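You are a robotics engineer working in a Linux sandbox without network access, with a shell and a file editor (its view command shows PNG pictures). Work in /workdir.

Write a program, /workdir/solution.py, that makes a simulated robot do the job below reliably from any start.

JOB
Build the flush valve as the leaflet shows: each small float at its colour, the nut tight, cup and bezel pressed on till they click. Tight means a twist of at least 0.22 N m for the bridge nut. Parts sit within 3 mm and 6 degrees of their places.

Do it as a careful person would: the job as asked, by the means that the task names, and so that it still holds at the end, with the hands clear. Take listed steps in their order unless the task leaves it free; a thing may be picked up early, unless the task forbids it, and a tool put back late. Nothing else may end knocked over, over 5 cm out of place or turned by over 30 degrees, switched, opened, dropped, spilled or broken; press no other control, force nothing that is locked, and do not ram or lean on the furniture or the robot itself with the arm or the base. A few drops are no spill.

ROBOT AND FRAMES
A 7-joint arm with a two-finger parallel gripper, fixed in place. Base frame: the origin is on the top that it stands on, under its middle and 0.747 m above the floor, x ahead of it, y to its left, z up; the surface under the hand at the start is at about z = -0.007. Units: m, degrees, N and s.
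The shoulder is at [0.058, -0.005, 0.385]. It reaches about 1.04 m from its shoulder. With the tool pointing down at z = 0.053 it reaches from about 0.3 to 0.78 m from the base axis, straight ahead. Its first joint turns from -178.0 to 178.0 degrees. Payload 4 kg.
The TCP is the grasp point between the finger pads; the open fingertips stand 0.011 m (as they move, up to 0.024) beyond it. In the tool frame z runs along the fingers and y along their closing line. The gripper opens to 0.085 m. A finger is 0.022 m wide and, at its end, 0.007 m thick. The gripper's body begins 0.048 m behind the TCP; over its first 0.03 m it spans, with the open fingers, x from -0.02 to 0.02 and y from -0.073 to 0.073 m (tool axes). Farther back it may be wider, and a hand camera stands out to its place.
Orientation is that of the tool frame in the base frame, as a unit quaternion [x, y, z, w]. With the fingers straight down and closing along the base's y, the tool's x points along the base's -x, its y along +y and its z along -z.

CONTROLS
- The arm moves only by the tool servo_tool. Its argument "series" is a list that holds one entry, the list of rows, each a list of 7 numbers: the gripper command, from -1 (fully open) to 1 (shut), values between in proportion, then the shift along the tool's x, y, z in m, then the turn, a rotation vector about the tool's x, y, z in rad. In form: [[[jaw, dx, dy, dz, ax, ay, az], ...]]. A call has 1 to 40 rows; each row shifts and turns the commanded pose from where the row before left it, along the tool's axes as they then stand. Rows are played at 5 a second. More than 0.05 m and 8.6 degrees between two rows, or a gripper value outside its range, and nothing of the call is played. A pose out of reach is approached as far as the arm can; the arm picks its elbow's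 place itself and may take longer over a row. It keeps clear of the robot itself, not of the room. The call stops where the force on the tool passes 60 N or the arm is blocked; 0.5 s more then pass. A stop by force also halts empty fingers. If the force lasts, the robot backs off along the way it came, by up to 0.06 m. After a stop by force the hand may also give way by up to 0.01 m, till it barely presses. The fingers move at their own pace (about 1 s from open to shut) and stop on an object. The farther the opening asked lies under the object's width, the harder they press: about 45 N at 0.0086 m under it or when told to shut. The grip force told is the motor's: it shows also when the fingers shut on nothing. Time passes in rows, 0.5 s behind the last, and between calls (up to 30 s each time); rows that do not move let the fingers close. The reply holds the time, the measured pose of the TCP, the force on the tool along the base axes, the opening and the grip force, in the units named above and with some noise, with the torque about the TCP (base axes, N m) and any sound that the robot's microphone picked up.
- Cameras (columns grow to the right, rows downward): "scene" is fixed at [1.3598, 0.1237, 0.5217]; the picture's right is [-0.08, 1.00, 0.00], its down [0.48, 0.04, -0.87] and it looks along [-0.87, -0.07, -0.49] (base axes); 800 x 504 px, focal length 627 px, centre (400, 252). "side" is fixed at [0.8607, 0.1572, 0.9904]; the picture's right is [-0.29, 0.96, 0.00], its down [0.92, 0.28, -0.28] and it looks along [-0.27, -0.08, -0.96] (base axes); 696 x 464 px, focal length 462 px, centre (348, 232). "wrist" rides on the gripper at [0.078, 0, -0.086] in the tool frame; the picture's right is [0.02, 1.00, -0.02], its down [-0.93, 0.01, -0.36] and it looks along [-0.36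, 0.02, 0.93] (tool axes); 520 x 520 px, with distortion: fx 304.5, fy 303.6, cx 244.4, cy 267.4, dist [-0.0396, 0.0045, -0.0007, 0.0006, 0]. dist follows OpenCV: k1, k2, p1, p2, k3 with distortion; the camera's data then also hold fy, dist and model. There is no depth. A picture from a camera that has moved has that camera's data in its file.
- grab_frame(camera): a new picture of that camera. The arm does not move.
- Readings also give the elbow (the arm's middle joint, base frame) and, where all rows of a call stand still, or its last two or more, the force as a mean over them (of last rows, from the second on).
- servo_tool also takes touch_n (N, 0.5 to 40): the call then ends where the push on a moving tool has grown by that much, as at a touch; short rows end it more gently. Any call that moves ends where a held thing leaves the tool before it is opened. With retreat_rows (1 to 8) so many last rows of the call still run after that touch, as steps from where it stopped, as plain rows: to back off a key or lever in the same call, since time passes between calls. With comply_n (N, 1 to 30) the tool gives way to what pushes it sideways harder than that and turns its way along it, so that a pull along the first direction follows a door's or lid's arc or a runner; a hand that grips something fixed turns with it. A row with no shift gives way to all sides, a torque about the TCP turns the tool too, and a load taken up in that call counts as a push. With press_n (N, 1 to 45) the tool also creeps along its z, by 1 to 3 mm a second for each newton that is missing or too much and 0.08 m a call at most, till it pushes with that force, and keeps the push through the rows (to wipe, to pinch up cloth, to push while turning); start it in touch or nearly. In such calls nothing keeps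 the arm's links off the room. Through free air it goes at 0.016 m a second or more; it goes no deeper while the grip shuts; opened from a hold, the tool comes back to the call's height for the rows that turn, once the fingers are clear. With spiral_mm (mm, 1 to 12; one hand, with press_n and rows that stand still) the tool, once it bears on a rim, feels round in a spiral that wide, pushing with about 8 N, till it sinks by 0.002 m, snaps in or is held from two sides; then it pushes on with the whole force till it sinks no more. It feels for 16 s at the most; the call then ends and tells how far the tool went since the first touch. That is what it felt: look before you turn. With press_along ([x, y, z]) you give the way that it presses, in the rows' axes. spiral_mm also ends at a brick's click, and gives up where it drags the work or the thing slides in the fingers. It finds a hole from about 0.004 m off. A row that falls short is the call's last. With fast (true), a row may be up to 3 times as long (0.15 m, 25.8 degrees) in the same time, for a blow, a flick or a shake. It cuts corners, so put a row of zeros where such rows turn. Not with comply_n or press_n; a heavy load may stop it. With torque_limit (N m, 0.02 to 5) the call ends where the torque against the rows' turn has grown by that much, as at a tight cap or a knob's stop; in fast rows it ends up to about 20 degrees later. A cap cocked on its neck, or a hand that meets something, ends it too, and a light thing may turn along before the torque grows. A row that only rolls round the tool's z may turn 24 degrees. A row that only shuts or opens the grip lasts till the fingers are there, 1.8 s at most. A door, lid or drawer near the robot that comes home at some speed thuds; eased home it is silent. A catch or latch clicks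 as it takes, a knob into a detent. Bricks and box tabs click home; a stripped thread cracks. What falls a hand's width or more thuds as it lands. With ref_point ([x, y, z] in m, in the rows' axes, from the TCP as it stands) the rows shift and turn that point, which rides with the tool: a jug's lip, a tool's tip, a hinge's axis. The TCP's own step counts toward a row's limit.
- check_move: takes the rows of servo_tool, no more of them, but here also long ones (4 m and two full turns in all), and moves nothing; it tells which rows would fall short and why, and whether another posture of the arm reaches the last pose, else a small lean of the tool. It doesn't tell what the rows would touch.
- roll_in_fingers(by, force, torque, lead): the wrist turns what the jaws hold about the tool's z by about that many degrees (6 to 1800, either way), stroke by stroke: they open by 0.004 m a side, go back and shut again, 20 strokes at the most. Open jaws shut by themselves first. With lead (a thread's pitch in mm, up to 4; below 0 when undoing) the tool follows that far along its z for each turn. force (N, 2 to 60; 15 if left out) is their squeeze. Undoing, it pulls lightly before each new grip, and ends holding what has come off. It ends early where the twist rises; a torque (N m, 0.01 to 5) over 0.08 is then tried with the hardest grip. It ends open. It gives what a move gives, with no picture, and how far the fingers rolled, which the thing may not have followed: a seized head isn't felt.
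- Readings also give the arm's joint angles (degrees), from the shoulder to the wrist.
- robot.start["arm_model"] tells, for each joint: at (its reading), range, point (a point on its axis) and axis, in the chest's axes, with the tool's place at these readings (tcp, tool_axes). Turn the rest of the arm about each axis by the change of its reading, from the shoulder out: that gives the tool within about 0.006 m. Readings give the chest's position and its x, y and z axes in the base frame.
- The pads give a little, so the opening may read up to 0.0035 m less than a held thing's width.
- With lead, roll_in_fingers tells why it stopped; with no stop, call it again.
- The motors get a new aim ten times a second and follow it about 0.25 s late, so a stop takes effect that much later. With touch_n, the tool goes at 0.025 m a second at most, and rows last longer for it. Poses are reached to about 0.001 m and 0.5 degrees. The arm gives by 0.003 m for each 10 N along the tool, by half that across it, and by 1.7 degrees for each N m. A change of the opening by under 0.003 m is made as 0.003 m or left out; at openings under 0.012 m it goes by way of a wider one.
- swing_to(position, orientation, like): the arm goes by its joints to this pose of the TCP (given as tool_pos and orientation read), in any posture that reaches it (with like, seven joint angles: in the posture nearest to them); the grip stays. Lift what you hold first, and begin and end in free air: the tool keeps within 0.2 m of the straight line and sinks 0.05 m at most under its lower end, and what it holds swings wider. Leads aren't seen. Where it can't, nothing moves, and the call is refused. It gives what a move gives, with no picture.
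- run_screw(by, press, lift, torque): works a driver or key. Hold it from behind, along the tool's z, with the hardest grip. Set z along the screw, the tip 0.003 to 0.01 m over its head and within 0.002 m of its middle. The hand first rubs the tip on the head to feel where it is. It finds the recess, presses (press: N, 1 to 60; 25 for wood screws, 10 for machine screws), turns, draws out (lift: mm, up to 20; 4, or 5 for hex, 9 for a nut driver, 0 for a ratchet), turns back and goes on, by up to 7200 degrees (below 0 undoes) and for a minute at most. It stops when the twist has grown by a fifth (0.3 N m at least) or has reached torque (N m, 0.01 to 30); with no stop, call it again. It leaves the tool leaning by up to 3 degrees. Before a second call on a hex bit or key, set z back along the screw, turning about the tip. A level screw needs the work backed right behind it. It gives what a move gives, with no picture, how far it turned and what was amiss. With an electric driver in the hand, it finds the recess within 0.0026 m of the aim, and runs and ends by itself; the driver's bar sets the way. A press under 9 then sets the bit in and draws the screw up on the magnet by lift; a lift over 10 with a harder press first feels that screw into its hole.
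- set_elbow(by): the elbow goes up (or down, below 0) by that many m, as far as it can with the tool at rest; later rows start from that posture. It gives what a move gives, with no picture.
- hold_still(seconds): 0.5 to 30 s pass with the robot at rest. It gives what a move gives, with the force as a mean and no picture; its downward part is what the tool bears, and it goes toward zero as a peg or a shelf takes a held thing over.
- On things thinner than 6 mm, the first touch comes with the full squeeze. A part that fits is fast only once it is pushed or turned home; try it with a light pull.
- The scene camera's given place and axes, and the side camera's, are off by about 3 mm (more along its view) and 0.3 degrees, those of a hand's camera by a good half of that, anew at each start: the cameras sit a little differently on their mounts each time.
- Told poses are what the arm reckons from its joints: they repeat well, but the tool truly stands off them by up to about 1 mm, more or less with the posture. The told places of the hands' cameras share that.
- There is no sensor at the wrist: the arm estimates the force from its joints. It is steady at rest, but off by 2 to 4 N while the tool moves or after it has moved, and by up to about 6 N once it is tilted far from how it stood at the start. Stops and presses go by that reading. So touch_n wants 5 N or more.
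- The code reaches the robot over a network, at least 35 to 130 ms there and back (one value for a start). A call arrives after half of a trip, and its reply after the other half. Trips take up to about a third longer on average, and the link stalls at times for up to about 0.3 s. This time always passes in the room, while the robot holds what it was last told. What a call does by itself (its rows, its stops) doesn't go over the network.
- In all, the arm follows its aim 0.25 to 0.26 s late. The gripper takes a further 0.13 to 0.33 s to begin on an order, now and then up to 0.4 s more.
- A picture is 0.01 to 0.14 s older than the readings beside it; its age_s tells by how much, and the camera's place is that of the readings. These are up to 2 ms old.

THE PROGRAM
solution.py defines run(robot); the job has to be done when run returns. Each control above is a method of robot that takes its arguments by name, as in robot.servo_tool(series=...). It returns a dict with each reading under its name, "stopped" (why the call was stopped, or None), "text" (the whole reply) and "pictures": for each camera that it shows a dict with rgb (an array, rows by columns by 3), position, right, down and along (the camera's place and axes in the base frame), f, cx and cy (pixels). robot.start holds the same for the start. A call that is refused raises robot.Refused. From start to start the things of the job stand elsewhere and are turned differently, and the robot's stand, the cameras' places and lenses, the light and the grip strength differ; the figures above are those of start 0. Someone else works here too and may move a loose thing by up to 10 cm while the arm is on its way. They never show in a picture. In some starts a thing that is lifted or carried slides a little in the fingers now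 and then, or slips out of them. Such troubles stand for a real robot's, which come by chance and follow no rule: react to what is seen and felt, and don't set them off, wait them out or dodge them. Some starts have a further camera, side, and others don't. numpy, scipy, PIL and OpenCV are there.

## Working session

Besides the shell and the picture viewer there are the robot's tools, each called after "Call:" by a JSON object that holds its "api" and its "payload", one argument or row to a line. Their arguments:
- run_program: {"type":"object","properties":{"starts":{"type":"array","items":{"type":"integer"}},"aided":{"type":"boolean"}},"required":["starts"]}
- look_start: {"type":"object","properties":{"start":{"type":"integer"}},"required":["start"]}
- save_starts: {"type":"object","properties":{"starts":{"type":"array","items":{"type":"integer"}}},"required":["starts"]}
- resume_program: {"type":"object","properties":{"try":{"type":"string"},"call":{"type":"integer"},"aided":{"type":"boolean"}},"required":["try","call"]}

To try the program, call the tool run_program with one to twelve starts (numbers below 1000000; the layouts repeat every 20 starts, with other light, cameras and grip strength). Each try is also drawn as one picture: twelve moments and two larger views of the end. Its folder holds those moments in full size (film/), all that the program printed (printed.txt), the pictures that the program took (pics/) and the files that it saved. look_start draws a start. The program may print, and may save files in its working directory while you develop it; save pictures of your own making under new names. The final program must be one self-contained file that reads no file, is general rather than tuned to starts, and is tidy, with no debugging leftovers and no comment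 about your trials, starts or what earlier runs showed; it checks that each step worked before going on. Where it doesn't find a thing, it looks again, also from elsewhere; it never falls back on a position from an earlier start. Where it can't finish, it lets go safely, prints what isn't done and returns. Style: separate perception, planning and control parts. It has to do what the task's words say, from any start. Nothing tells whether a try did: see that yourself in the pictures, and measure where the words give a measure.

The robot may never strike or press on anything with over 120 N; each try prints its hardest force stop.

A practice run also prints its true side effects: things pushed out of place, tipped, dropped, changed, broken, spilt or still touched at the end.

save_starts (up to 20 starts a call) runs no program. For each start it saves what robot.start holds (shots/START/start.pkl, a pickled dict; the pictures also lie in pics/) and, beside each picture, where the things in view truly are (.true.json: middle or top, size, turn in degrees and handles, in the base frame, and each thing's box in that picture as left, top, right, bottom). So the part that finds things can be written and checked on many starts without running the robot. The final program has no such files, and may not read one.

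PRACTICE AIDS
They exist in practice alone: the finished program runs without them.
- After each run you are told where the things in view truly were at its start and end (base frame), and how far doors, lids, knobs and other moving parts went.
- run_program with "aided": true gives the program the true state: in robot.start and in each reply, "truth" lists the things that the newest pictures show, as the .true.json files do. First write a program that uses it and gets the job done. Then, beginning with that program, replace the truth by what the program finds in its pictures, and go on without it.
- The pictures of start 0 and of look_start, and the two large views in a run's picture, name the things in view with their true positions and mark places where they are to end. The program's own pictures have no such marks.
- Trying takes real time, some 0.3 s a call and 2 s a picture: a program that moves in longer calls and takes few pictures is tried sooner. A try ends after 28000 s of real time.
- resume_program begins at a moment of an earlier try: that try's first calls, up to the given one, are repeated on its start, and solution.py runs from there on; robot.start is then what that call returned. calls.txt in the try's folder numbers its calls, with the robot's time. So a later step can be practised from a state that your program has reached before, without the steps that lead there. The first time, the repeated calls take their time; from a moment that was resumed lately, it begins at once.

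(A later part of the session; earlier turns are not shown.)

```bash
cd /workdir && cat src/46_fitter.py
```

```text
class Fitter:
    """Takes the parts and fits them to the valve."""

    ATTEMPTS = 10
    NUT_TORQUE = 0.3
    # Where a part is tried next (mm off its aim) each time that it meets an edge instead of going on.
    PROBES = [(0, 0, 0)] * 3 + [(radius * np.cos(angle), radius * np.sin(angle), 0)
                                for radius in (0.6, 1.2) for angle in np.array([0, 180, 60, 240, 120, 300]) * DEG]

    def __init__(self, pilot, scout):
        self.pilot, self.scout, self.arm, self.place, self.space = pilot, scout, pilot.arm, pilot.place, pilot.space
        self.taken_from, self.failed_grasps = None, []

    def fit(self, part):
        """Fits one part. After a mishap it goes on from whatever state that left the part in."""
        self.failed_grasps, self.arm.clicked = [], False
        for attempt in range(1, self.ATTEMPTS + 1):
            try:
                solid = self.scout.inspect(part, []) if part in self.place.fitted else self.bring(part)
                if not is_seated(solid, self.place.seat(part), part.run):
                    self.push_down(part, solid)
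                if part.fastening != "loose":
                    self.fasten(part)
                return
            except StepFailed as failure:
                if attempt == self.ATTEMPTS:
                    raise
                print(f"{part.name}: {failure}; trying again")

    def bring(self, part):
        """Takes the part to its post, and returns it as it sits there."""
        if self.pilot.hold is None:
            if part not in self.place.loose and not self.scout.search(part):
                self.place.fitted.append(part)
                return self.scout.inspect(part, [])
            self.pick(part)
        self.put(part)
        return self.withdraw(part)

    def pick(self, part):
        pilot, place, arm = self.pilot, self.place, self.arm
        picks = plan_picks(self.space, part, self.failed_grasps)
        if not picks:
            self.drag_clear(part)
            picks = plan_picks(self.space, part, self.failed_grasps)
        reach = pilot.travel(picks)
        arm.grip(jaw_opening(part, place.scale, reach.gap))
        solid, pictures = place.loose[part], []
        low = reach.path[-1] + UP * (solid.highest + 0.03 - reach.path[-1][2])
        for spot, distance in ((None, 0.14), (low, 0.09)):
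            if spot is not None:
                pilot.move(spot)
            pictures.append(self.scout.look_round(solid.middle, distance))
            if part not in place.loose or level_distance(place.loose[part].middle, solid.middle) > 5 * MM:
                raise StepFailed("it is no longer where it was")
            if not pick_is_clear(self.space, part, reach):
                raise StepFailed("something is in the way of the fingers")
        solid, _ = refine(place.loose[part], pictures, place.valve())
        pos, rot = nearest_tool_pose(part, reach.grasp, solid, reach.rot)
        (pilot.settle if reach.gap < PICK_GAP else pilot.move)(pos * FLAT + low * UP, rot)
        self.failed_grasps.append(rot)
        if not pilot.feel(pos, 4 * MM, 9):
            pilot.rise_to(low[2])
            raise StepFailed("the fingers met something")
        self.close_on(part, solid)
        self.failed_grasps.pop()
        if not place.is_on_valve(solid):
            self.taken_from = solid
        pilot.rise_to(max(pos[2] + HOVER, place.valve_top() + 0.05 if place.is_on_valve(solid) else 0), 0.015)
        pilot.look()

    def drag_clear(self, part):
        pilot, solid = self.pilot, self.place.loose[part]
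        above, hooked, end = pilot.travel(plan_drags(self.space, part)).path
        self.arm.grip(0)
        if pilot.feel(hooked, 5 * MM) and pilot.feel(end, 2 * MM):
            self.place.loose[part] = solid.moved(end - hooked)
        pilot.rise_to(above[2])

    def close_on(self, part, solid):
        pilot, arm, width = self.pilot, self.arm, jaw_opening(part, self.place.scale)
        arm.grip(width - (3 if part is SEAL else 7) * MM)
        picture = pilot.look()
        closing = picture.hand.rot[:, 1]
        solid, fit = refine(solid.moved(closing * ((picture.hand.pos - solid.middle) @ closing)), [picture], across=MM, height=0.0)
        if not -5.5 * MM < arm.opening - width < 3 * MM or fit.support - colour_doubt(solid, part.colour, [picture]) < 0.2:
            arm.grip(jaw_opening(part, self.place.scale, PICK_GAP))
            pilot.rise_to(arm.pos[2] + HOVER)
            raise StepFailed("the fingers did not close on it")
        pilot.hold = Hold(part, solid, picture)
        del self.place.loose[part]

    def put(self, part):
        pilot, place, arm = self.pilot, self.place, self.arm
        placings = plan_placings(self.space, part, pilot.hold.solid)
        if not placings:
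            self.set_down()
            raise StepFailed("it sat badly in the fingers")
        reach, pictures = pilot.travel(placings), []
        for spot in reach.path[:2]:
            pilot.move(spot)
            pictures.append(self.scout.expect_body())
        with suppress(PartLost):
            if not self.insert(part, pictures, reach.grasp.carried_by(reach.path[-1], reach.rot).pos[2]):
                pilot.rise_to(reach.path[0][2])
                self.set_down()
                raise StepFailed("it would not go on")
        pilot.hold = None
        place.fitted.append(part)
        arm.grip(jaw_opening(part, place.scale, RELEASE_GAP))

    def withdraw(self, part):
        """Takes the empty hand up off the valve, and returns the part as it sits there."""
        pilot, pictures = self.pilot, []
        pilot.rise_to(self.place.valve_top() + 0.05, 0.015)
        self.arm.grip(FULL_OPENING)
        for spot in sighting_spots(self.arm.aim_pos, self.arm.aim_rot):
            pilot.move(spot)
            pictures.append(pilot.look())
        return self.scout.inspect(part, pictures)

    def aim(self, part, pictures):
        """The part's seat, by the pictures of the valve and of the part that is to guide it."""
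        place = self.place
        body, _ = measure_body(place, pictures)
        place.move_body(body)
        seat = place.with_body(body).seat(part)
        if part in GUIDES:
            others = [place.seat(other) for other in place.fitted if other is not GUIDES[part]]
            guide, fit = refine(place.with_body(body).seat(GUIDES[part]), pictures, others, across=MM)
            if fit.support > STILL_THERE:
                seat = seat.moved((guide.pos - seat.pos) * FLAT)
        return seat

    def insert(self, part, pictures, lowest):
        """Lowers the held part along its post until its underside is at `lowest`. Returns whether it went on."""
        pilot, place, arm = self.pilot, self.place, self.arm
        edge = entry = place.seat(part, part.entry).pos[2]
        bears = lowest < place.seat(part).pos[2] + 0.5 * MM
        lowest += part.run * MM

        def tool_at(seat, z, offset=0):
            return nearest_tool_pose(part, pilot.hold.solid, seat.moved(offset + UP * (z - seat.pos[2])), arm.aim_rot)

        pos, rot = tool_at(self.aim(part, pictures), edge + 5 * MM)
        pilot.move(pos * FLAT + arm.aim_pos * UP, rot)
        if not pilot.feel(pos, 4 * MM):
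            return False
        axis = pilot.hold.solid.axis
        for count, probe in enumerate(self.PROBES):
            seat = self.aim(part, pictures + [pilot.look()])
            if pilot.hold.solid.axis @ axis < np.cos(10 * DEG):
                break
            pilot.settle(*tool_at(seat, edge + 1.5 * MM, np.array(probe) * MM))
            foot = arm.aim_pos - UP * pilot.hold.solid.carried_by(arm.aim_pos, arm.aim_rot).pos[2]
            if pilot.feel(foot + UP * (edge - 3 * MM), 0.8 * MM, 6):
                pilot.feel(foot + UP * (lowest - 3 * MM * bears), 3 * MM)
            edge = pilot.held().pos[2]
            slides_home = part.fastening == "loose" and edge < entry - 12 * MM and (part is SEAL or count > 3)
            if edge < lowest + 3 * MM or slides_home:
                return True
            pilot.rise_to(arm.pos[2] + 3 * MM)
        return False

    def approach(self, opening, reaches):
        """Brings the empty hand over the valve, and returns the place that it is to go down to."""
        reach = self.pilot.travel(reaches)
        self.scout.expect_body()
        self.arm.grip(opening)
        return reach.path[-1]

    def push_down(self, part, solid):
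        """Frees a part that has caught on its post, so that it slides home."""
        pos = self.approach(*plan_pushes(self.space, part, solid))
        self.pilot.feel(pos - 15 * MM * UP, 2 * MM, 8)
        if not is_seated(self.withdraw(part), self.place.seat(part), part.run):
            raise StepFailed("it is stuck on its post")

    def fasten(self, part):
        """Screws or presses a part home."""
        pos = self.approach(*plan_fastenings(self.space, part))
        try:
            (self.tighten if part.fastening == "screwed" else self.press)(pos)
        finally:
            solid = self.withdraw(part)
        if not is_seated(solid, self.place.seat(part), 0):
            raise StepFailed("it is still above its seat")

    def tighten(self, pos):
        """Takes the fingers down round the nut and turns it until the twist reaches NUT_TORQUE."""
        if not self.pilot.feel(pos, 3 * MM):
            raise StepFailed("the fingers met something")
        for _ in range(3):
            stop = self.arm.call("roll_in_fingers", by=720, force=20, torque=self.NUT_TORQUE, lead=NUT_PITCH)["stopped"]
            if stop:
                break
        if "torque asked for" not in (stop or ""):
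            raise StepFailed("it did not get tight")

    def press(self, pos):
        """Presses on the part's rim with both fingertips, harder and harder, until it clicks."""
        arm = self.arm
        self.pilot.feel(pos - 6 * MM * UP, 2 * MM)
        for force in (15, 25, 35, 45):
            arm.play([[0] * 6] * 10, press_n=force)
            if arm.clicked:
                return
        for _ in range(4):
            if not arm.clicked and arm.force[2] < 52:
                arm.play([[0, 0, 0.7 * MM, 0, 0, 0], [0] * 6])
        if not arm.clicked:
            raise StepFailed("it did not click")

    def set_down(self):
        """Stands the held part on a free spot near where it was taken from."""
        pilot, part = self.pilot, self.pilot.hold.part
        reach = pilot.travel(plan_set_downs(self.space, part, pilot.hold.solid, self.taken_from))
        pilot.move(reach.path[-2])
        pilot.feel(reach.path[-1] - 3 * MM * UP, 2 * MM)
        self.place.loose[part], pilot.hold = pilot.held(), None
        self.arm.grip(jaw_opening(part, self.place.scale, PICK_GAP))
        pilot.rise_to(reach.path[0][2], 0.015)


def run(robot):
    pilot = Pilot(robot)
    scout = Scout(pilot)
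    fitter = Fitter(pilot, scout)
    to_do = list(PARTS)
    try:
        scout.survey()
        while to_do:
            fitter.fit(to_do[0])
            to_do.pop(0)
        print("The flush valve is built.")
    except (StepFailed, robot.Refused) as failure:
        print(f"Stopped: {failure}. Not done: {', '.join(part.name for part in to_do)}.")
    with suppress(StepFailed, robot.Refused):
        if pilot.hold:
            fitter.set_down()
    with suppress(StepFailed, robot.Refused):
        pilot.go_clear()
```

```bash
cd /workdir && cat src/00_head.py src/10_shapes.py src/11_kit.py src/12_hand.py src/14_place.py
```

```text
"""Builds the flush valve from its loose parts, in the leaflet's order.

The file has four parts:
  models      the shapes of the kit and of the hand
  perception  finds and measures those shapes in pictures
  planning    chooses grasps, views and arm postures that are clear of everything
  control     moves the arm and runs the steps, checking each before the next

Lengths are in metres and angles in radians, unless a name says otherwise.
"""
import copy
from contextlib import suppress
from dataclasses import dataclass, field, replace
from functools import cached_property
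from itertools import islice, product
from types import SimpleNamespace

import cv2
import numpy as np
from scipy.spatial import cKDTree
from scipy.spatial.transform import Rotation

MM = 0.001
DEG = np.pi / 180
UP = np.array([0.0, 0.0, 1.0])
FLAT = np.array([1.0, 1.0, 0.0])
PIXEL_SHIFT = 0.5


def turn(vector):
    """Rotation matrix of a rotation vector."""
    return cv2.Rodrigues(np.asarray(vector, float))[0]


def turns_about(axis, angles):
    cross = np.cross(np.eye(3), axis)
    return np.eye(3) + np.sin(angles)[:, None, None] * cross + (1 - np.cos(angles))[:, None, None] * (cross @ cross)


def turn_vector(matrix):
    return Rotation.from_matrix(matrix).as_rotvec()


def unit(vectors):
    return vectors / np.maximum(np.linalg.norm(vectors, axis=-1, keepdims=True), 1e-12)


def wrap(angle):
    return (angle + np.pi) % (2 * np.pi) - np.pi


def bearing(vector):
    return float(np.arctan2(vector[1], vector[0]))


def level_distance(a, b):
    return float(np.hypot(a[0] - b[0], a[1] - b[1]))


# ======================================================================================================
# Models
# ======================================================================================================

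class Shape:
    """A union of upright tubes and of boxes, given in millimetres at the kit's nominal size.

    tubes: (x, y, bore radius, outer radius, bottom, top) and boxes: (x0, x1, y0, y1, z0, z1); a seventh
    number rounds the top edge. circles: (x, y, z, radius) and lines: (start, end) are further edges.
    """

    def __init__(self, tubes=(), boxes=(), circles=(), lines=()):
        tubes, boxes = (np.array([(*row, 0)[:7] for row in rows], float).reshape(-1, 7) * MM for rows in (tubes, boxes))
        self.tubes, self.boxes = tubes[:, :6], boxes[:, :6].reshape(-1, 3, 2)
        rings = [(*circle, 0) for circle in np.array(circles, float).reshape(-1, 4) * MM]
        self.columns = np.array([*self.tubes, *((x, y, 0, r, z, z) for x, y, z, r, _ in rings)]).reshape(-1, 6)
        for x, y, bore, outer, bottom, top, rounding in tubes:
            rings += [(x, y, top, outer, rounding), (x, y, bottom, outer, 0)]
            rings += [(x, y, z, bore, 0) for z in (top, bottom) if bore > 0]
        self.rings = [ring for ring in rings if rings.count(ring) == 1]
        self.lines = [(start, end, 0) for start, end in np.array(lines, float).reshape(-1, 2, 3) * MM]
        for x0, x1, y0, y1, z0, z1, rounding in boxes:
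            corners = [(x0, y0), (x1, y0), (x1, y1), (x0, y1)]
            for a, b in zip(corners, corners[1:] + corners[:1]):
                self.lines += [(np.array([*a, z1]), np.array([*b, z1]), rounding),
                               (np.array([*a, z0]), np.array([*b, z0]), 0)]
        self.height = max([*self.columns[:, 5], *self.boxes[:, 2, 1]], default=0.0)
        self.radius = max([*self.tubes[:, 3], *np.hypot(self.boxes[:, 0, 1], self.boxes[:, 1, 1])], default=0.0)
        spans = [*self.boxes, *([(x - r, x + r), (y - r, y + r), (bottom, top)] for x, y, _, r, bottom, top in self.columns)]
        self.corners = np.array([corner for span in spans for corner in product(*span)])

    def outline(self, eye):
        """Points on the edges that show from `eye`, their tangents and the number of the edge of each."""
        edges = []
        for x, y, z, r, rounding in self.rings:
            angles = np.linspace(0, 2 * np.pi, int(np.clip(r / MM * 5, 20, 72)), endpoint=False)
            cos, sin, zero = np.cos(angles), np.sin(angles), 0 * angles
            edges.append((np.stack([x + r * cos, y + r * sin, z + zero], 1), np.stack([-sin, cos, zero], 1), rounding))
        lines = list(self.lines)
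        for x, y, _, r, bottom, top in self.tubes:
            away = level_distance(eye, (x, y))
            for side in (-1, 1) if away > 1.2 * r else ():
                angle = bearing(eye[:2] - (x, y)) + side * np.arccos(r / away)
                foot = np.array([x + r * np.cos(angle), y + r * np.sin(angle), 0])
                lines.append((foot + bottom * UP, foot + top * UP, 0))
        for start, end, rounding in lines:
            count = int(np.clip(np.linalg.norm(end - start) / (1.5 * MM), 3, 36))
            share = (np.arange(count)[:, None] + 1) / (count + 1)
            edges.append((start + share * (end - start), np.tile(unit(end - start), (count, 1)), rounding))
        points, tangents = np.vstack([edge[0] for edge in edges]), np.vstack([edge[1] for edge in edges])
        numbers = np.repeat(np.arange(len(edges)), [len(edge[0]) for edge in edges])
        rounding = np.array([edge[2] for edge in edges])[numbers]
        seen = ~self.hides(points, eye, -0.15 * MM) & ~self.hides(points + unit(eye - points) * MM, eye, -0.01 * MM)
        # A rounded edge shows only on the far side, where the line of sight grazes it.
        outward, grazed = np.cross(tangents, UP), unit(np.cross(tangents, eye - points))
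        seen &= (rounding == 0) | (grazed[:, 2] > 0)
        points = points + rounding[:, None] * (grazed - outward - UP)
        return points[seen], tangents[seen], numbers[seen]

    def core(self):
        """Points within the material; wherever they show in a picture, it has the shape's colour."""
        angles = np.linspace(0, 2 * np.pi, 16, endpoint=False)
        ring = np.c_[np.cos(angles), np.sin(angles), 0 * angles]
        return np.vstack([(x, y, top - MM) + ring * (bore + outer) / 2 for x, y, bore, outer, _, top in self.tubes]
                         + [box[:, 1] * (0.8 * ring + UP) for box in self.boxes])

    def hides(self, points, eye, grow):
        """Whether the shape, grown by a margin, lies between each point and the eye."""
        rays = eye - points
        rays = np.where(np.abs(rays) < 1e-9, 1e-9, rays)
        hidden = np.zeros(len(points), bool)
        for x, y, bore, outer, bottom, top in self.tubes:
            spans = (np.array([bottom - grow, top + grow]) - points[:, 2:]) / rays[:, 2:]
            first, last = np.maximum(spans.min(1), 0), np.minimum(spans.max(1), 1)
            start, slope = points[:, :2] - (x, y), rays[:, :2]
            nearest = np.clip(-(start * slope).sum(1) / (slope * slope).sum(1), first, last)
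            near, a, b = (np.linalg.norm(start + slope * t[:, None], axis=1) for t in (nearest, first, last))
            hidden |= (first < last) & (near < outer + grow) & ((np.maximum(a, b) > bore - grow) | (bore == 0))
        for box in self.boxes:
            spans = (box + (-grow, grow) - points[:, :, None]) / rays[:, :, None]
            hidden |= np.maximum(spans.min(2).max(1), 0) < np.minimum(spans.max(2).min(1), 1)
        return hidden

    def distance(self, points):
        """Distance of points from the shape with its bores filled; below zero inside."""
        px, py, pz = along = np.ascontiguousarray(points.T)
        overs = [np.array([np.sqrt((px - x) ** 2 + (py - y) ** 2) - outer, np.maximum(bottom - pz, pz - top)])
                 for x, y, _, outer, bottom, top in self.columns]
        overs += [np.maximum(box[:, :1] - along, along - box[:, 1:]) for box in self.boxes]
        return np.min([np.sqrt((np.maximum(over, 0) ** 2).sum(0)) + np.minimum(over.max(0), 0) for over in overs], 0)


@dataclass
class Solid:
    """A shape at a place: `pos` is the middle of its underside."""
    shape: Shape
    pos: np.ndarray
    rot: np.ndarray = field(default_factory=lambda: np.eye(3))
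    scale: float = 1.0

    def to_base(self, local):
        return self.pos + self.scale * np.asarray(local) @ self.rot.T

    def to_local(self, points):
        return (points - self.pos) @ self.rot / self.scale

    def hides(self, points, eye):
        return self.shape.hides(self.to_local(points), self.to_local(eye), 1.2 * MM)

    def distance(self, points):
        return self.scale * self.shape.distance(self.to_local(points))

    def bounds(self, margin):
        corners = self.to_base(self.shape.corners)
        return corners.min(0) - margin, corners.max(0) + margin

    def moved(self, shift=(0, 0, 0), spin=(0, 0, 0), about=None, growth=0.0):
        about = self.pos if about is None else about
        rot = turn(spin)
        return Solid(self.shape, about + shift + rot @ (self.pos - about), rot @ self.rot, self.scale + growth)

    def carried_by(self, pos, rot):
        """This solid, given in a frame at (pos, rot), in the base frame."""
        return Solid(self.shape, pos + rot @ self.pos, rot @ self.rot, self.scale)

    def seen_from(self, pos, rot):
        """This solid in the frame at (pos, rot)."""
        return Solid(self.shape, rot.T @ (self.pos - pos), rot.T @ self.rot, self.scale)

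    @property
    def height(self):
        return self.scale * self.shape.height

    @property
    def radius(self):
        return self.scale * self.shape.radius

    @property
    def axis(self):
        return self.rot[:, 2]

    @property
    def middle(self):
        return self.pos + self.axis * self.height / 2

    @property
    def top(self):
        return self.pos + self.axis * self.height

    @property
    def lean(self):
        """The angle between the axis and the vertical."""
        return float(np.arccos(np.clip(self.axis[2], -1, 1)))

    @property
    def highest(self):
        return self.middle[2] + abs(self.axis[2]) * self.height / 2 + np.sin(self.lean) * self.radius

    @property
    def yaw(self):
        return bearing(self.rot[:, 0])


@dataclass(eq=False)
class Part:
    """A part of the kit. Its sizes are millimetres at the kit's nominal size.

    post: what it goes onto, the tube or the rod at a colour mark. entry and seat: the height of its underside
    over the body's where it first meets the valve, and where it ends. width and grip_height: how wide it is
    where the pads take it, and how far down on it they reach. best_tilt: the hand's tilt that suits it best.
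    run: how far over its seat it rests until it is screwed or pressed home.
    """
    name: str
    shape: Shape
    colour: tuple
    post: str
    entry: float
    seat: float
    width: float
    grip_height: float
    best_tilt: float = 30 * DEG
    fastening: str = "loose"
    run: float = 0.0

    @property
    def is_round(self):
        return not len(self.shape.boxes)

    @property
    def fits_either_way_up(self):
        return len(self.shape.tubes) < 2


def turned(*tubes, **further):
    return Shape(tubes=[(0, 0, *tube) for tube in tubes], **further)


ROD_OFFSET, ROD_TOP, SHOULDER_TOP, NECK_TOP, CUP_TOP, RING_TOP = 50, 140, 122, 168, 186, 199
NUT_PITCH = 1.5
BODY = Shape(
    tubes=[(0, 0, 0, 31, 15.3, 31), (0, 0, 0, 12.9, 31, SHOULDER_TOP, 0.01), (0, 0, 0, 10.05, SHOULDER_TOP, 165, 0.01),
           (-ROD_OFFSET, 0, 0, 2.9, 32.3, 135, 0.01), (ROD_OFFSET, 0, 0, 2.9, 32.3, 135, 0.01)],
    boxes=[(-78.2, 78.2, -58.3, 58.3, 0, 15.3, 5), (-61.5, 61.5, -11.5, 11.5, 15.3, 32.3, 2.5)],
    circles=[(0, 0, 167.9, 8.7), (-ROD_OFFSET, 0, 139.4, 1.9), (ROD_OFFSET, 0, 139.4, 1.9)])
PLATE, PLATE_COLOUR = Shape(boxes=[(-78, 78, -58, 58, 0, 12)]), (88, 118, 148)
BRIDGE = Shape(boxes=[(-62, 62, -19, 19, 0, 9)], circles=[(0, 0, 9, 10.7), (-50, 0, 9, 3.7), (50, 0, 9, 3.7)])
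PARTS = [
    Part("valve seal", turned((13.9, 27.8, 0, 3.4), (13.9, 17.6, 3.4, 12.5)), (150, 66, 54), "tube", NECK_TOP, 32, 36, 5.5),
    Part("valve piston", turned((13.7, 27, 0, 4.7), (13.7, 21.8, 4.7, 25.6)), (140, 153, 156), "tube", NECK_TOP, 45, 44, 8),
    Part("main float", turned((13.7, 25.8, 0, 39.4)), (68, 120, 190), "tube", NECK_TOP, 71, 52, 16),
    Part("short float stop", turned((3.5, 8, 0, 19.2)), (210, 210, 192), "orange", ROD_TOP, 32, 16, 5),
    Part("long float stop", turned((3.5, 8, 0, 45.6)), (210, 210, 192), "green", ROD_TOP, 32, 16, 20),
    Part("full flush float", turned((3.5, 14.9, 0, 27.4)), (212, 133, 60), "orange", ROD_TOP, 52, 30, 8),
    Part("half flush float", turned((3.5, 14.9, 0, 27.4)), (84, 153, 98), "green", ROD_TOP, 78, 30, 8),
    Part("valve bridge", BRIDGE, (230, 236, 237), "tube", NECK_TOP, SHOULDER_TOP, 38, 2.5, 0),
    Part("bridge nut", turned((10.5, 20, 0, 13.2)), (228, 211, 83), "tube", NECK_TOP, 131, 40, 3, 0, "screwed", 5),
    Part("button cup", turned((0, 21.2, 0, 15.3), (21.15, 24.05, 15.3, 29)), (192, 197, 193), "tube", NECK_TOP, 156.5, 48, 13,
         fastening="pressed", run=2),
    Part("ring button", turned((9.55, 20.1, 0, 25)), (88, 93, 86), "tube", CUP_TOP, 173, 40.4, 15),
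    Part("centre button", turned((0, 8.7, 0, 34)), (65, 153, 154), "tube", RING_TOP, 173, 17.5, 21),
    Part("button bezel", turned((24.5, 28, 0, 13), (21.3, 27.8, 13, 14.9)), (215, 195, 100), "tube", CUP_TOP, 176, 57, 3,
         fastening="pressed", run=2),
]
SEAL, CUP, RING_BUTTON, CENTRE_BUTTON, BEZEL = PARTS[0], *PARTS[-4:]
# The parts that go into or over another part rather than onto the body.
GUIDES = {RING_BUTTON: CUP, CENTRE_BUTTON: RING_BUTTON, BEZEL: CUP}
LEAFLET = Shape(boxes=[(-210, 210, 0, 297, -1, 0), (-190, 190, 0, 210, -140, 0)])
LEAFLET_SLOPE = 62 * DEG
ROBOT_STAND = Shape(boxes=[(-130, 130, -130, 210, 0, 100)], tubes=[(60, 0, 0, 50, 100, 430), (-30, 160, 0, 32, 100, 900)])
TRAY_FLOOR, TRAY_RIM, TRAY_HALF_SIZES = 3.8 * MM, 12 * MM, ((0.09, 0.122), (0.122, 0.16))


def tray_rim(half_width, half_length):
    """The four walls of a tray."""
    x, y, top = half_width / MM, half_length / MM, TRAY_RIM / MM
    return Shape(boxes=[(-x, x, -y, 5 - y, 0, top), (-x, x, y - 5, y, 0, top), (-x, 5 - x, -y, y, 0, top), (x - 5, x, -y, y, 0, top)])


FULL_OPENING = 85 * MM
PAD_HALF_WIDTH = 11 * MM
# The palm, the box behind it, the camera on its bracket and the wrist's sensor bar (mm, tool frame).
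PALM_BOX = (-20, 20, -24, 24, -78, -48)
HAND_BOXES = [PALM_BOX, (-21, 21, -43, 43, -100, -62), (-54, -28, -26, 26, -119, -81),
              (36, 70, -10, 10, -124, -98), (62, 101, -18, 18, -116, -79), (30, 80, -48, 48, -163, -137)]


def tip_reach(opening):
    """How far the fingertips stand beyond the TCP; they swing forward on their links as they close."""
    return float(np.sqrt(57.15 ** 2 - (opening / MM / 2 - 5) ** 2) - 32.2) * MM


def finger_boxes(opening):
    """The pads with their links, in millimetres in the tool frame."""
    half, tip = opening / MM / 2, tip_reach(opening) / MM
    boxes = []
    finger = [(11.3, half, half + 7.5, tip - 37.5, tip), (7.5, half + 6, half + 14, tip - 40, tip - 7),
              (19.5, half + 1, half + 14, tip - 60, tip - 37), (13.5, half + 12, half + 31, tip - 60, tip - 42),
              (19.5, 20, max(half + 32, 64), -90, tip - 58)]
    for width, inner, outer, back, front in finger:
        boxes += [(-width, width, inner, outer, back, front), (-width, width, -outer, -inner, back, front)]
    return boxes


def pad_outline(opening):
    """The edges of the fully opened pads as the hand's camera sees them."""
    lines = []
    for side in (-1, 1):
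        face, strip_in, strip_out = (side * (opening / MM / 2 + depth) for depth in (0, 1.28, 6.34))
        lines += [((11, strip_in, -26), (11, strip_in, 6)), ((11, strip_out, -26), (11, strip_out, 6)),
                  ((11, strip_in, -26.5), (11, strip_out, -26.5)), ((10.5, face, 8.1), (10.5, strip_out, 8.1)),
                  ((-7, face, 11.3), (7, face, 11.3)), ((-11.3, face, -25), (-11.3, face, 6))]
    return Shape(lines=lines)


@dataclass
class Obstacle:
    solid: Solid
    margin: float


class Workplace:
    """What is known of the things on the table."""

    def __init__(self):
        self.table_z, self.scale = -7 * MM, 1.0
        self.body, self.posts = None, {"tube": 0}
        self.loose, self.last_seen, self.fitted = {}, {}, []
        self.trays, self.fixtures = [], [Obstacle(Solid(ROBOT_STAND, np.zeros(3)), 0.02)]

    def measure_by(self, body):
        """Takes the kit's size and the table's height from the valve's body."""
        self.body, self.scale, self.table_z = body, body.scale, body.pos[2]

    def move_body(self, body):
        self.body = replace(body, pos=body.pos * FLAT + self.table_z * UP)

    def with_body(self, body):
        place = copy.copy(self)
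        place.body = body
        return place

    def ground(self, point):
        """The height of what lies under a point: a tray's floor or the table."""
        in_tray = any((np.abs(tray.to_local(point)) < tray.shape.boxes.max((0, 2)))[:2].all() for tray in self.trays)
        return self.table_z + TRAY_FLOOR * in_tray

    def seat(self, part, height=None):
        """The part on its post, at its seat or at another height."""
        spot = np.array([self.posts[part.post], 0, part.seat if height is None else height]) * MM
        return Solid(part.shape, self.body.to_base(spot), self.body.rot, self.scale)

    def is_on_valve(self, solid):
        return self.body.distance(solid.middle[None])[0] < 0.02 and solid.middle[2] > self.table_z + 0.03

    def valve(self):
        return ([self.body] if self.body else []) + [self.seat(part) for part in self.fitted]

    def valve_top(self):
        return max(solid.top[2] for solid in self.valve())

    def valve_range(self):
        """The room in which the valve stands even if someone has pushed it aside."""
        if self.body is None:
            return []
        top = self.valve_top() - self.body.pos[2]
        return [Obstacle(Solid(turned((0, 170, 0, ROD_TOP * self.scale), (0, 130, 0, top / MM)), self.body.pos), 0.0)]

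    def obstacles(self, without=None, valve_margin=8 * MM):
        return (self.fixtures + [Obstacle(tray, 0.5 * MM) for tray in self.trays]
                + [Obstacle(solid, valve_margin) for solid in self.valve()]
                + [Obstacle(solid, 3 * MM) for part, solid in self.loose.items() if part is not without])
```

```bash
cd /workdir && cat src/26_find.py src/28_hold.py src/40_arm.py src/42_pilot.py
```

```text
FOUND, BODY_SHOWN, STILL_THERE = 0.62, 0.55, 0.45
REACH_AREA = (-0.35, -1.05), (1.1, 1.05)
WIDE_REACHES = (6, 5, 4, 3, 2, 1.5)


def half_turn(step):
    return np.arange(0, 180, step) * DEG


def colour_doubt(solid, colour, pictures, others=()):
    """How much (from 0 up) the solid's colour in the pictures speaks against its being the thing of that colour."""
    core = solid.to_base(solid.shape.core())
    seen = np.vstack([picture.colours(picture.project(core[picture.shows(core, others)])) for picture in pictures])
    angle = np.arccos(min(unit(np.median(seen, 0) + 8) @ unit(np.add(colour, 8.0)), 1)) if len(seen) else 0.0
    return max(angle - 13 * DEG, angle / 20) / (20 * DEG)


def share_in_view(solid, pictures, others=()):
    core = solid.to_base(solid.shape.core())
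    return max(picture.shows(core, others, border=8).mean() for picture in pictures)


def refine(solid, pictures, others=(), across=2 * MM, height=0.5 * MM, lean=0.0, growth=0.0, reaches=(4, 3, 2, 1.5)):
    """The solid moved to where the pictures show it, within the given freedoms, and the fit."""
    yaw = 3 * DEG if len(solid.shape.boxes) or abs(solid.axis[2]) < 0.9 else 0.0

    def place(values, _=None):
        return solid.moved(values[:3], values[3:6], solid.middle, values[6])

    fit = fit_edges(place, [across, across, height, lean, lean, yaw, growth], pictures, others, reaches)
    return place(fit.values), fit


def best_shift(solid, pictures, shifts, others=()):
    return solid.moved(shifts[sum(edge_scores(solid, picture, shifts, others) for picture in pictures).argmax()])


def paper_contrast(picture, poses, inner, outer):
    """For each pose (x, y, yaw), how much whiter the picture is at the inner points than at the outer ones."""
    whiteness = np.log(cv2.morphologyEx(picture.smooth.min(-1), cv2.MORPH_CLOSE, np.ones((11, 11))) + 10)
    shifts, rots = (poses * FLAT)[:, None], turns_about(UP, -poses[:, 2])
    inner, outer = (picture.project(points @ rots + shifts) for points in (inner, outer))
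    steps = np.clip((sample(whiteness, inner) - sample(whiteness, outer)) / 0.3, -1, 1) - 0.3
    return (steps * sample(picture.clear, inner) * sample(picture.clear, outer)).mean(1)


def find_leaflet(pictures, table_z):
    """The sloping leaflet, or None. The best of many poses are narrowed down to where its border shows."""
    sheet = Solid(LEAFLET, UP * (table_z + 2 * MM), turn((LEAFLET_SLOPE, 0, 0)))
    (left, right), (bottom, top), _ = LEAFLET.boxes[0]
    corners = np.array([(left, bottom, 0), (right, bottom, 0), (right, top, 0), (left, top, 0)])
    sides = [(a + (b - a) / 8, b + (a - b) / 8) for a, b in zip(corners, np.roll(corners, -1, 0))]
    border, tangents = segments(sides, 0.05)
    poses = np.vstack([grid(0.8, 0.04) + (0.3, 0, yaw) for yaw in np.arange(0, 360, 10) * DEG])
    nudges = np.vstack([grid(1, 0.5) + UP * yaw for yaw in np.linspace(-4, 4, 5)])
    for margin in (40 * MM, 25 * MM, 14 * MM, 8 * MM, 4 * MM):
        inner, outer = (sheet.to_base(border + side * margin * np.cross(tangents, UP)) for side in (-1, 1))
        scores = sum(paper_contrast(picture, poses, inner, outer) for picture in pictures)
        best = poses[np.argsort(-scores)[:150]]
        poses = (best[:, None] + margin * nudges).reshape(-1, 3)
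    return sheet.moved(best[0] * FLAT, best[0] * UP) if scores.max() > 0.2 else None


def find_trays(view, yaws, count):
    """Likely trays in a view at the height of their rims, each with its score."""
    def sides(yaw, half_gap, half_length):
        ends = [[(side * x, -half_length, 0), (side * x, half_length, 0)] for side in (-1, 1) for x in (half_gap, half_gap - 4 * MM)]
        return view.match(*segments(np.array(ends) @ turn(-UP * yaw), view.cell))

    widths, lengths = (np.arange(low, high, view.cell) for low, high in TRAY_HALF_SIZES)
    scores, sizes = [], []
    for yaw in yaws:
        long = np.array([sides(yaw, width, lengths[0] - 0.01) for width in widths])
        short = np.array([sides(yaw + np.pi / 2, length, widths[0] - 0.01) for length in lengths])
        scores.append((long.max(0) + short.max(0)) / 2)
        sizes.append(np.uint8([long.argmax(0), short.argmax(0)]))
    trays = []
    for point, layer, score in view.peaks(scores, count, 2 * widths[0]):
        width, length = sizes[layer][(..., *view.cell_of(point))]
        rim = tray_rim(widths[width], lengths[length])
        trays.append((Solid(rim, point - UP * TRAY_RIM, turn(UP * yaws[layer])), score))
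    return trays


def find_body(pictures, place, area):
    """The valve's body, or None. When it is first found, its size and the table's height are measured too."""
    known = place.body is not None
    view = TopView(pictures, area, place.table_z + PLATE.height, 3 * MM)
    guesses = [guess for scale in ([place.scale] if known else [0.93, 0.98, 1.03, 1.08])
               for guess in view.search(Solid(PLATE, UP * place.table_z, scale=scale), half_turn(4), 4)]
    guesses.sort(key=lambda guess: colour_doubt(guess[0], PLATE_COLOUR, pictures) - guess[1])
    best, best_support = None, BODY_SHOWN if known else STILL_THERE
    for plate, _ in guesses[:4]:
        body = replace(plate, shape=BODY)
        if known and body.rot[:, 0] @ place.body.rot[:, 0] < 0:
            body = body.moved(spin=UP * np.pi)
        fitted, freedom = place.with_body(body).valve()[1:], {} if known else {"height": 5 * MM, "growth": 0.03}
        body = best_shift(body, pictures, grid(6 * MM, MM), fitted)
        body, fit = refine(body, pictures, fitted, 4 * MM, reaches=WIDE_REACHES, **freedom)
        if fit.support > best_support:
            best, best_support = body, fit.support
    return best


def read_marks(body, picture):
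    """How much redder the mark at the body's +x end is than the one at its -x end; 0 where they don't show."""
    xs, zs = (ticks.ravel() for ticks in np.meshgrid(np.linspace(-5, 5, 5), np.linspace(21, 27, 4)))
    side, redness = np.sign(body.to_local(picture.eye)[1]), []
    for end in (-ROD_OFFSET, ROD_OFFSET):
        patch = body.to_base(np.c_[end + xs, 0 * xs + 12 * side, zs] * MM)
        if not picture.shows(patch).all():
            return 0.0
        red, green, _ = picture.colours(picture.project(patch)).mean(0)
        redness.append((red - green) / (red + green))
    return redness[1] - redness[0]


def rest_poses(part, scale, fallen):
    """How a part may rest over the origin: the solid, the height of its clearest edges and the yaws to try."""
    upright = Solid(part.shape, np.zeros(3), scale=scale)
    poses = [(upright, upright.height, [0.0] if part.is_round else half_turn(4))]
    if fallen and part.is_round:
        lying = upright.moved(UP * upright.radius - upright.middle, (0, np.pi / 2, 0), upright.middle)
        poses.append((lying, upright.radius, half_turn(10)))
        if not part.fits_either_way_up:
            poses.append((lying, upright.radius, half_turn(10) + np.pi))
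            poses.append((upright.moved(spin=(0, np.pi, 0), about=upright.middle), upright.height, [0.0]))
    return poses


def part_sightings(part, pictures, place, area, others, fallen):
    """Places in the area where the part seems to rest, each with its merit."""
    level = place.table_z + TRAY_FLOOR / 2
    for pose, height, yaws in rest_poses(part, place.scale, fallen):
        for guess, score in TopView(pictures, area, level + height, 1.2 * MM).search(pose.moved(UP * level), yaws, 3 + 3 * fallen):
            if score < (0.25 if fallen else 0.45) or any(overlap(guess, other) for other in others):
                continue
            guess = guess.moved(UP * (place.ground(guess.middle) - level))
            solid, fit = refine(best_shift(guess, pictures, grid(4 * MM, 0.8 * MM), others), pictures, others)
            if fallen and fit.support < 0.75:
                leaning, loose_fit = refine(solid, pictures, others, 4 * MM, 4 * MM, 10 * DEG, reaches=WIDE_REACHES * 2)
                if loose_fit.support > fit.support + 0.15:
                    solid, fit = leaning, loose_fit
            if share_in_view(solid, pictures, others) > 0.5:
                yield fit.support - colour_doubt(solid, part.colour, pictures, others), solid


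def overlap(solid, other):
    """Whether two things can't both be where they are said to be."""
    spots = np.linspace(solid.middle, solid.middle * FLAT + other.middle * UP, 4)
    return other.distance(spots).min() < 6 * MM


def update_parts(place, pictures, area, parts, fallen=()):
    """Brings the places of the loose parts up to date; those in `fallen` are looked for on any face."""
    confirmed = {}
    for part, solid in list(place.loose.items()):
        others = place.valve() + [other for other in place.loose.values() if other is not solid]
        if share_in_view(solid, pictures, others) > 0.8:
            solid, fit = refine(solid, pictures, others, height=0.2 * MM)
            if fit.support - colour_doubt(solid, part.colour, pictures, others) > STILL_THERE:
                confirmed[part] = solid
            else:
                place.last_seen[part] = place.loose.pop(part).middle
    others = place.valve() + list(confirmed.values())
    sightings = [(*sighting, part) for part in parts if part not in confirmed
                 for sighting in part_sightings(part, pictures, place, area, others, part in fallen)]
    for merit, solid, part in sorted(sightings, key=lambda sighting: -sighting[0]):
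        if merit > FOUND and part not in confirmed and not any(overlap(solid, other) for other in confirmed.values()):
            confirmed[part] = solid
    place.loose.update(confirmed)
    return confirmed


def measure_body(place, pictures):
    """The body where nearby pictures show it, and the fit.

    The camera is known best near the fingers, so a small turn of the whole view about them is fitted along.
    """
    def placed(values):
        return place.body.moved(values[:3], UP * values[3])

    def seen(values, picture):
        return placed(values).moved(spin=values[4:], about=picture.hand.pos)

    fit = fit_edges(seen, [2 * MM, 2 * MM, 0.3 * MM, 1.5 * DEG] + [0.05 * DEG] * 3, pictures, place.valve()[1:], WIDE_REACHES)
    return placed(fit.values), fit


def find_on_post(part, pictures, place):
    """The part where it sits on its post, be that at its seat or stuck higher up, and the fit."""
    place.move_body(measure_body(place, pictures)[0])
    others = [place.seat(other) for other in place.fitted if other is not part] + [place.body]
    heights = np.arange(part.seat, part.entry + 3, 2.0)
    scores = [sum(edge_scores(place.seat(part, height), picture, grid(1.6 * MM, 0.8 * MM), others) for picture in pictures).max()
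              for height in heights]
    found = [refine(place.seat(part), pictures, others, MM, MM, 0.5 * DEG)]
    for height in heights[np.argsort(scores)[-3:]]:
        solid, fit = refine(place.seat(part, height), pictures, others, 2 * MM, 3 * MM, 6 * DEG, reaches=WIDE_REACHES * 2)
        found.append((solid, replace(fit, support=0.85 * fit.support)))
    return max(found, key=lambda each: each[1].support)


def is_seated(solid, seat, run):
    return -3 * MM < solid.pos[2] - seat.pos[2] < (3 + run) * MM and solid.lean < 5 * DEG


class Hold:
    """A part between the pads. `solid` is its place in the tool frame, kept up to date if it slides.

    A fit in the hand alone is a little off, so `looks` keeps such a fit and only a clear change of it counts.
    """

    def __init__(self, part, solid, picture):
        self.part, self.solid = part, solid.seen_from(picture.hand.pos, picture.hand.rot)
        self.looks, self.support = self.fit(self.solid, picture, 0.5)

    @staticmethod
    def fit(guess, picture, freedom):
        """The guess slid and swung between the pads to where the picture shows it, and its support."""
        def slid(values):
            return guess.moved(values[:3], (0, values[3], 0), guess.middle)

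        fit = fit_edges(lambda values, _: slid(values).carried_by(picture.hand.pos, picture.hand.rot),
                        np.array([MM, 0.05 * MM, MM, DEG]) * freedom, [picture], reaches=(3, 2, 1.5, 1.5))
        return slid(fit.values), fit.support

    def slides(self, picture):
        """Places that the part may have slid to, each with its merit; the farther, the less likely."""
        hand = picture.hand
        shifts = grid(14 * MM, 0.7 * MM, hand.rot[:, 0], hand.rot[:, 2])
        for swing in np.arange(-24, 25, 4) * DEG:
            guess = self.looks.moved(spin=(0, swing, 0), about=self.looks.middle).carried_by(hand.pos, hand.rot)
            scores = edge_scores(guess, picture, shifts) - 8 * np.linalg.norm(shifts, axis=1)
            for start in {scores.argmax(), len(shifts) // 2}:
                looks, support = self.fit(guess.moved(shifts[start]).seen_from(hand.pos, hand.rot), picture, 0.5)
                shift = looks.middle - self.looks.middle
                merit = support - 20 * np.linalg.norm(shift) - 0.4 * np.sqrt(abs(swing))
                yield merit, shift, turn_vector(looks.rot @ self.looks.rot.T)

    def follow(self, picture):
        """Follows the part if it has slid. Returns whether it is still in the hand."""
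        _, support = self.fit(self.looks, picture, 0.1)
        if support < 0.85 * self.support:
            merit, shift, swing = max(self.slides(picture), key=lambda slide: slide[0])
            if merit > support + 0.08:
                support = merit
                self.solid, self.looks = (solid.moved(shift, swing, solid.middle) for solid in (self.solid, self.looks))
        shown = self.looks.carried_by(picture.hand.pos, picture.hand.rot)
        return support - colour_doubt(shown, self.part.colour, [picture]) > 0.25 * self.support


# ======================================================================================================
# Control
# ======================================================================================================

class StepFailed(Exception):
    """A step did not work out."""


class Arm:
    """The robot's controls in the base frame. `pos` and `rot` are measured, `aim_pos` and `aim_rot` commanded."""

    MAX_ROWS = 40

    def __init__(self, robot):
        self.robot, self.jaw, self.clicked = robot, -1.0, False
        self.read(robot.start)
        self.aim_pos, self.aim_rot = self.pos, self.rot

    def read(self, reply):
        self.reply = reply
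        self.pos, self.rot = np.array(reply["tool_pos"], float), Rotation.from_quat(reply["orientation"]).as_matrix()
        self.joints, self.force = np.radians(reply["joint angles"]), np.array(reply["force"], float)
        self.opening, self.squeeze = reply["gripper_width"], reply["finger_force"]
        self.let_go = "left the tool" in (reply.get("stopped") or "")
        self.clicked |= "snap" in (reply.get("heard") or "")

    def call(self, control, **arguments):
        """Runs a control. Where the tool ends away from its aim, the next move starts from where it is."""
        self.read(getattr(self.robot, control)(**arguments))
        if self.reply["stopped"] or np.linalg.norm(self.pos - self.aim_pos) > 1.6 * MM:
            self.aim_pos = self.pos
        if np.linalg.norm(turn_vector(self.rot.T @ self.aim_rot)) > 0.8 * DEG:
            self.aim_rot = self.rot
        return self.reply

    def play(self, rows, **options):
        return self.call("servo_tool", series=[[[self.jaw, *map(float, row)] for row in rows]], **options)

    def follow(self, spots, rots, rest=1, **options):
        """Takes the tool through poses, one a row. Returns whether it went without being stopped."""
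        for first in range(0, len(spots), self.MAX_ROWS - rest):
            rows = []
            for pos, rot in islice(zip(spots, rots), first, first + self.MAX_ROWS - rest):
                rows.append([*((pos - self.aim_pos) @ self.aim_rot), *turn_vector(self.aim_rot.T @ rot)])
                self.aim_pos, self.aim_rot = pos, rot
            if self.play(rows + [[0] * 6] * rest, **options)["stopped"]:
                return False
        return True

    def move(self, pos, rot=None, step=TRAVEL_STEP, **options):
        """Moves the tool in a straight line, `step` a row."""
        spin = np.zeros(3) if rot is None else turn_vector(self.aim_rot.T @ rot)
        count = 1 + int(max(np.linalg.norm(pos - self.aim_pos) / step, np.linalg.norm(spin) / TRAVEL_TURN))
        rots = [self.aim_rot @ turn(spin * (k + 1) / count) for k in range(count)]
        return self.follow(np.linspace(self.aim_pos, pos, count + 1)[1:], rots, **options)

    def grip(self, opening):
        self.jaw = float(np.clip(1 - 2 * opening / FULL_OPENING, -1, 1))
        self.play([[0] * 6])

    def swing(self, pos, rot, joints):
        """Goes to a pose by the joints. Returns whether it got there."""
        try:
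            self.call("swing_to", position=pos.tolist(), orientation=Rotation.from_matrix(rot).as_quat().tolist(),
                      like=np.degrees(joints).tolist())
        except self.robot.Refused:
            return False
        if not self.reply["stopped"]:
            self.aim_pos, self.aim_rot = pos, rot
        return not self.reply["stopped"]

    def frame(self, camera):
        return self.robot.grab_frame(camera=camera)["pictures"][camera]


class PartLost(StepFailed):
    """The part is no longer between the fingers."""


class NoWay(StepFailed):
    """The hand can't get to where it is wanted."""


class Pilot:
    """Takes the hand, with its camera and whatever it holds, safely about the workplace."""

    CLEAR_HEIGHT = 0.4

    def __init__(self, robot):
        self.arm, self.place, self.hold = Arm(robot), Workplace(), None
        self.space = Space(Kinematics(robot.start), self.place)
        self.mount = CameraMount(robot.start["pictures"]["wrist"], self.arm.pos, self.arm.rot)
        self.mount.refine(robot.start["pictures"]["wrist"], self.arm.opening)

    def held(self):
        return self.hold.solid.carried_by(self.arm.pos, self.arm.rot)

    def look(self):
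        """A picture from the hand's camera. A held part is checked in it."""
        data = self.arm.frame("wrist")
        if self.arm.opening > FULL_OPENING - 0.6 * MM and self.place.body is None:
            self.mount.refine(data, self.arm.opening)
        picture = self.mount.picture(data, self.arm.opening)
        if self.hold:
            if self.grip_is_empty() or not self.hold.follow(picture):
                self.place.last_seen[self.hold.part], self.hold = self.held().middle, None
                self.arm.call("hold_still", seconds=2)
                raise PartLost("it slipped out of the fingers")
            picture.held = self.hold.solid.carried_by(picture.hand.pos, picture.hand.rot)
        return picture

    def grip_is_empty(self):
        return self.arm.opening < jaw_opening(self.hold.part, self.place.scale) - 6 * MM

    def carry_out(self, motion):
        """Runs a motion and returns whether the way was free.

        The robot halts when the load on its fingers fades. That may be a lost part, but also the soft seal
        giving way or the fingertips coming off a rim, so the motion goes on if nothing is missing.
        """
        for _ in range(4):
            free, halted = motion(), self.arm.let_go
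            if self.hold and (halted or self.grip_is_empty()):
                self.look()
            if not halted:
                break
        return free

    def expect_free(self, motion):
        if not self.carry_out(motion):
            raise StepFailed(f"the arm was stopped ({self.arm.reply['stopped']})")

    def feel(self, pos, step, force=7):
        """Moves until something is touched. Returns whether the way was free."""
        return self.carry_out(lambda: self.arm.move(pos, step=step, touch_n=force))

    def move(self, pos, rot=None, step=TRAVEL_STEP):
        self.expect_free(lambda: self.arm.move(pos, rot, step))

    def follow(self, way):
        spots, rots = way

        def onward():
            away = np.linalg.norm(spots - self.arm.aim_pos, axis=1) + 0.1 * np.linalg.norm(rots - self.arm.aim_rot, axis=(1, 2))
            first = away.argmin() if self.arm.let_go else 0
            return self.arm.follow(spots[first:], rots[first:])

        self.expect_free(onward)

    def rise_to(self, z, step=TRAVEL_STEP):
        if z > self.arm.aim_pos[2]:
            self.move(self.arm.aim_pos * FLAT + UP * z, step=step)

    def settle(self, pos, rot):
        """Brings the tool exactly over a place; the joints stick a little, so that takes a few nudges."""
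        self.move(pos + MM * UP, rot, 0.01)
        misses = []
        for nudge in range(8):
            misses.append(self.arm.pos - self.arm.aim_pos)
            if level_distance(self.arm.pos, pos) < 0.25 * MM:
                return
            self.move(pos - FLAT * np.sum(misses, 0) / (len(misses) + 1) + UP * (nudge % 2) * 0.8 * MM, rot)

    def travel(self, reaches):
        """Goes to the start of the best of the reaches that the arm can get to, and returns that one."""
        if not reaches:
            raise NoWay("there is no room for the hand")
        balls = hand_balls(self.arm.opening, self.hold and self.hold.solid)
        reach = self.space.route(self.arm, reaches, balls)
        if reach is None:
            self.change_posture(reaches, balls)
            reach = self.space.route(self.arm, reaches, balls)
        if reach is None:
            raise NoWay("the arm has no way there")
        self.follow(reach.way)
        return reach

    def change_posture(self, reaches, balls):
        """High over the table, swings the arm into a posture from which one of the reaches can be had."""
        self.go_clear()
        for pos, rot, joints in self.space.postures_over(reaches, self.CLEAR_HEIGHT, balls):
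            if self.arm.swing(pos, rot, joints):
                break
        self.check_grip()

    def go_clear(self):
        """Takes the hand high over the table."""
        spot = Space.EASY_RADIUS * unit(self.arm.pos * FLAT) + UP * self.CLEAR_HEIGHT
        headings = heading_of(self.arm.rot) + np.array([0, 30, -30, 60, -60]) * DEG
        reaches = [Reach(spot[None], tool_frame(heading, 10 * DEG)) for heading in headings]
        reach = self.space.route(self.arm, reaches, hand_balls(self.arm.opening, self.hold and self.hold.solid))
        if reach is None:
            self.rise_to(self.CLEAR_HEIGHT)
        else:
            self.follow(reach.way)

    def view(self, eye, points):
        """A picture of the points from `eye` or, where the camera can't be there, from higher up and nearer in."""
        easy = Space.EASY_RADIUS * unit(eye * FLAT) + UP * max(eye[2], 0.5)
        for share in (0.0, 0.2, 0.5, 1.0):
            reaches = plan_views(self.space, self.mount, eye + share * (easy - eye), np.atleast_2d(points))
            if len(reaches) > 2:
                break
        self.travel(reaches)
        if self.hold is None and self.arm.jaw > -1:
            self.arm.grip(FULL_OPENING)
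        return self.look()
```

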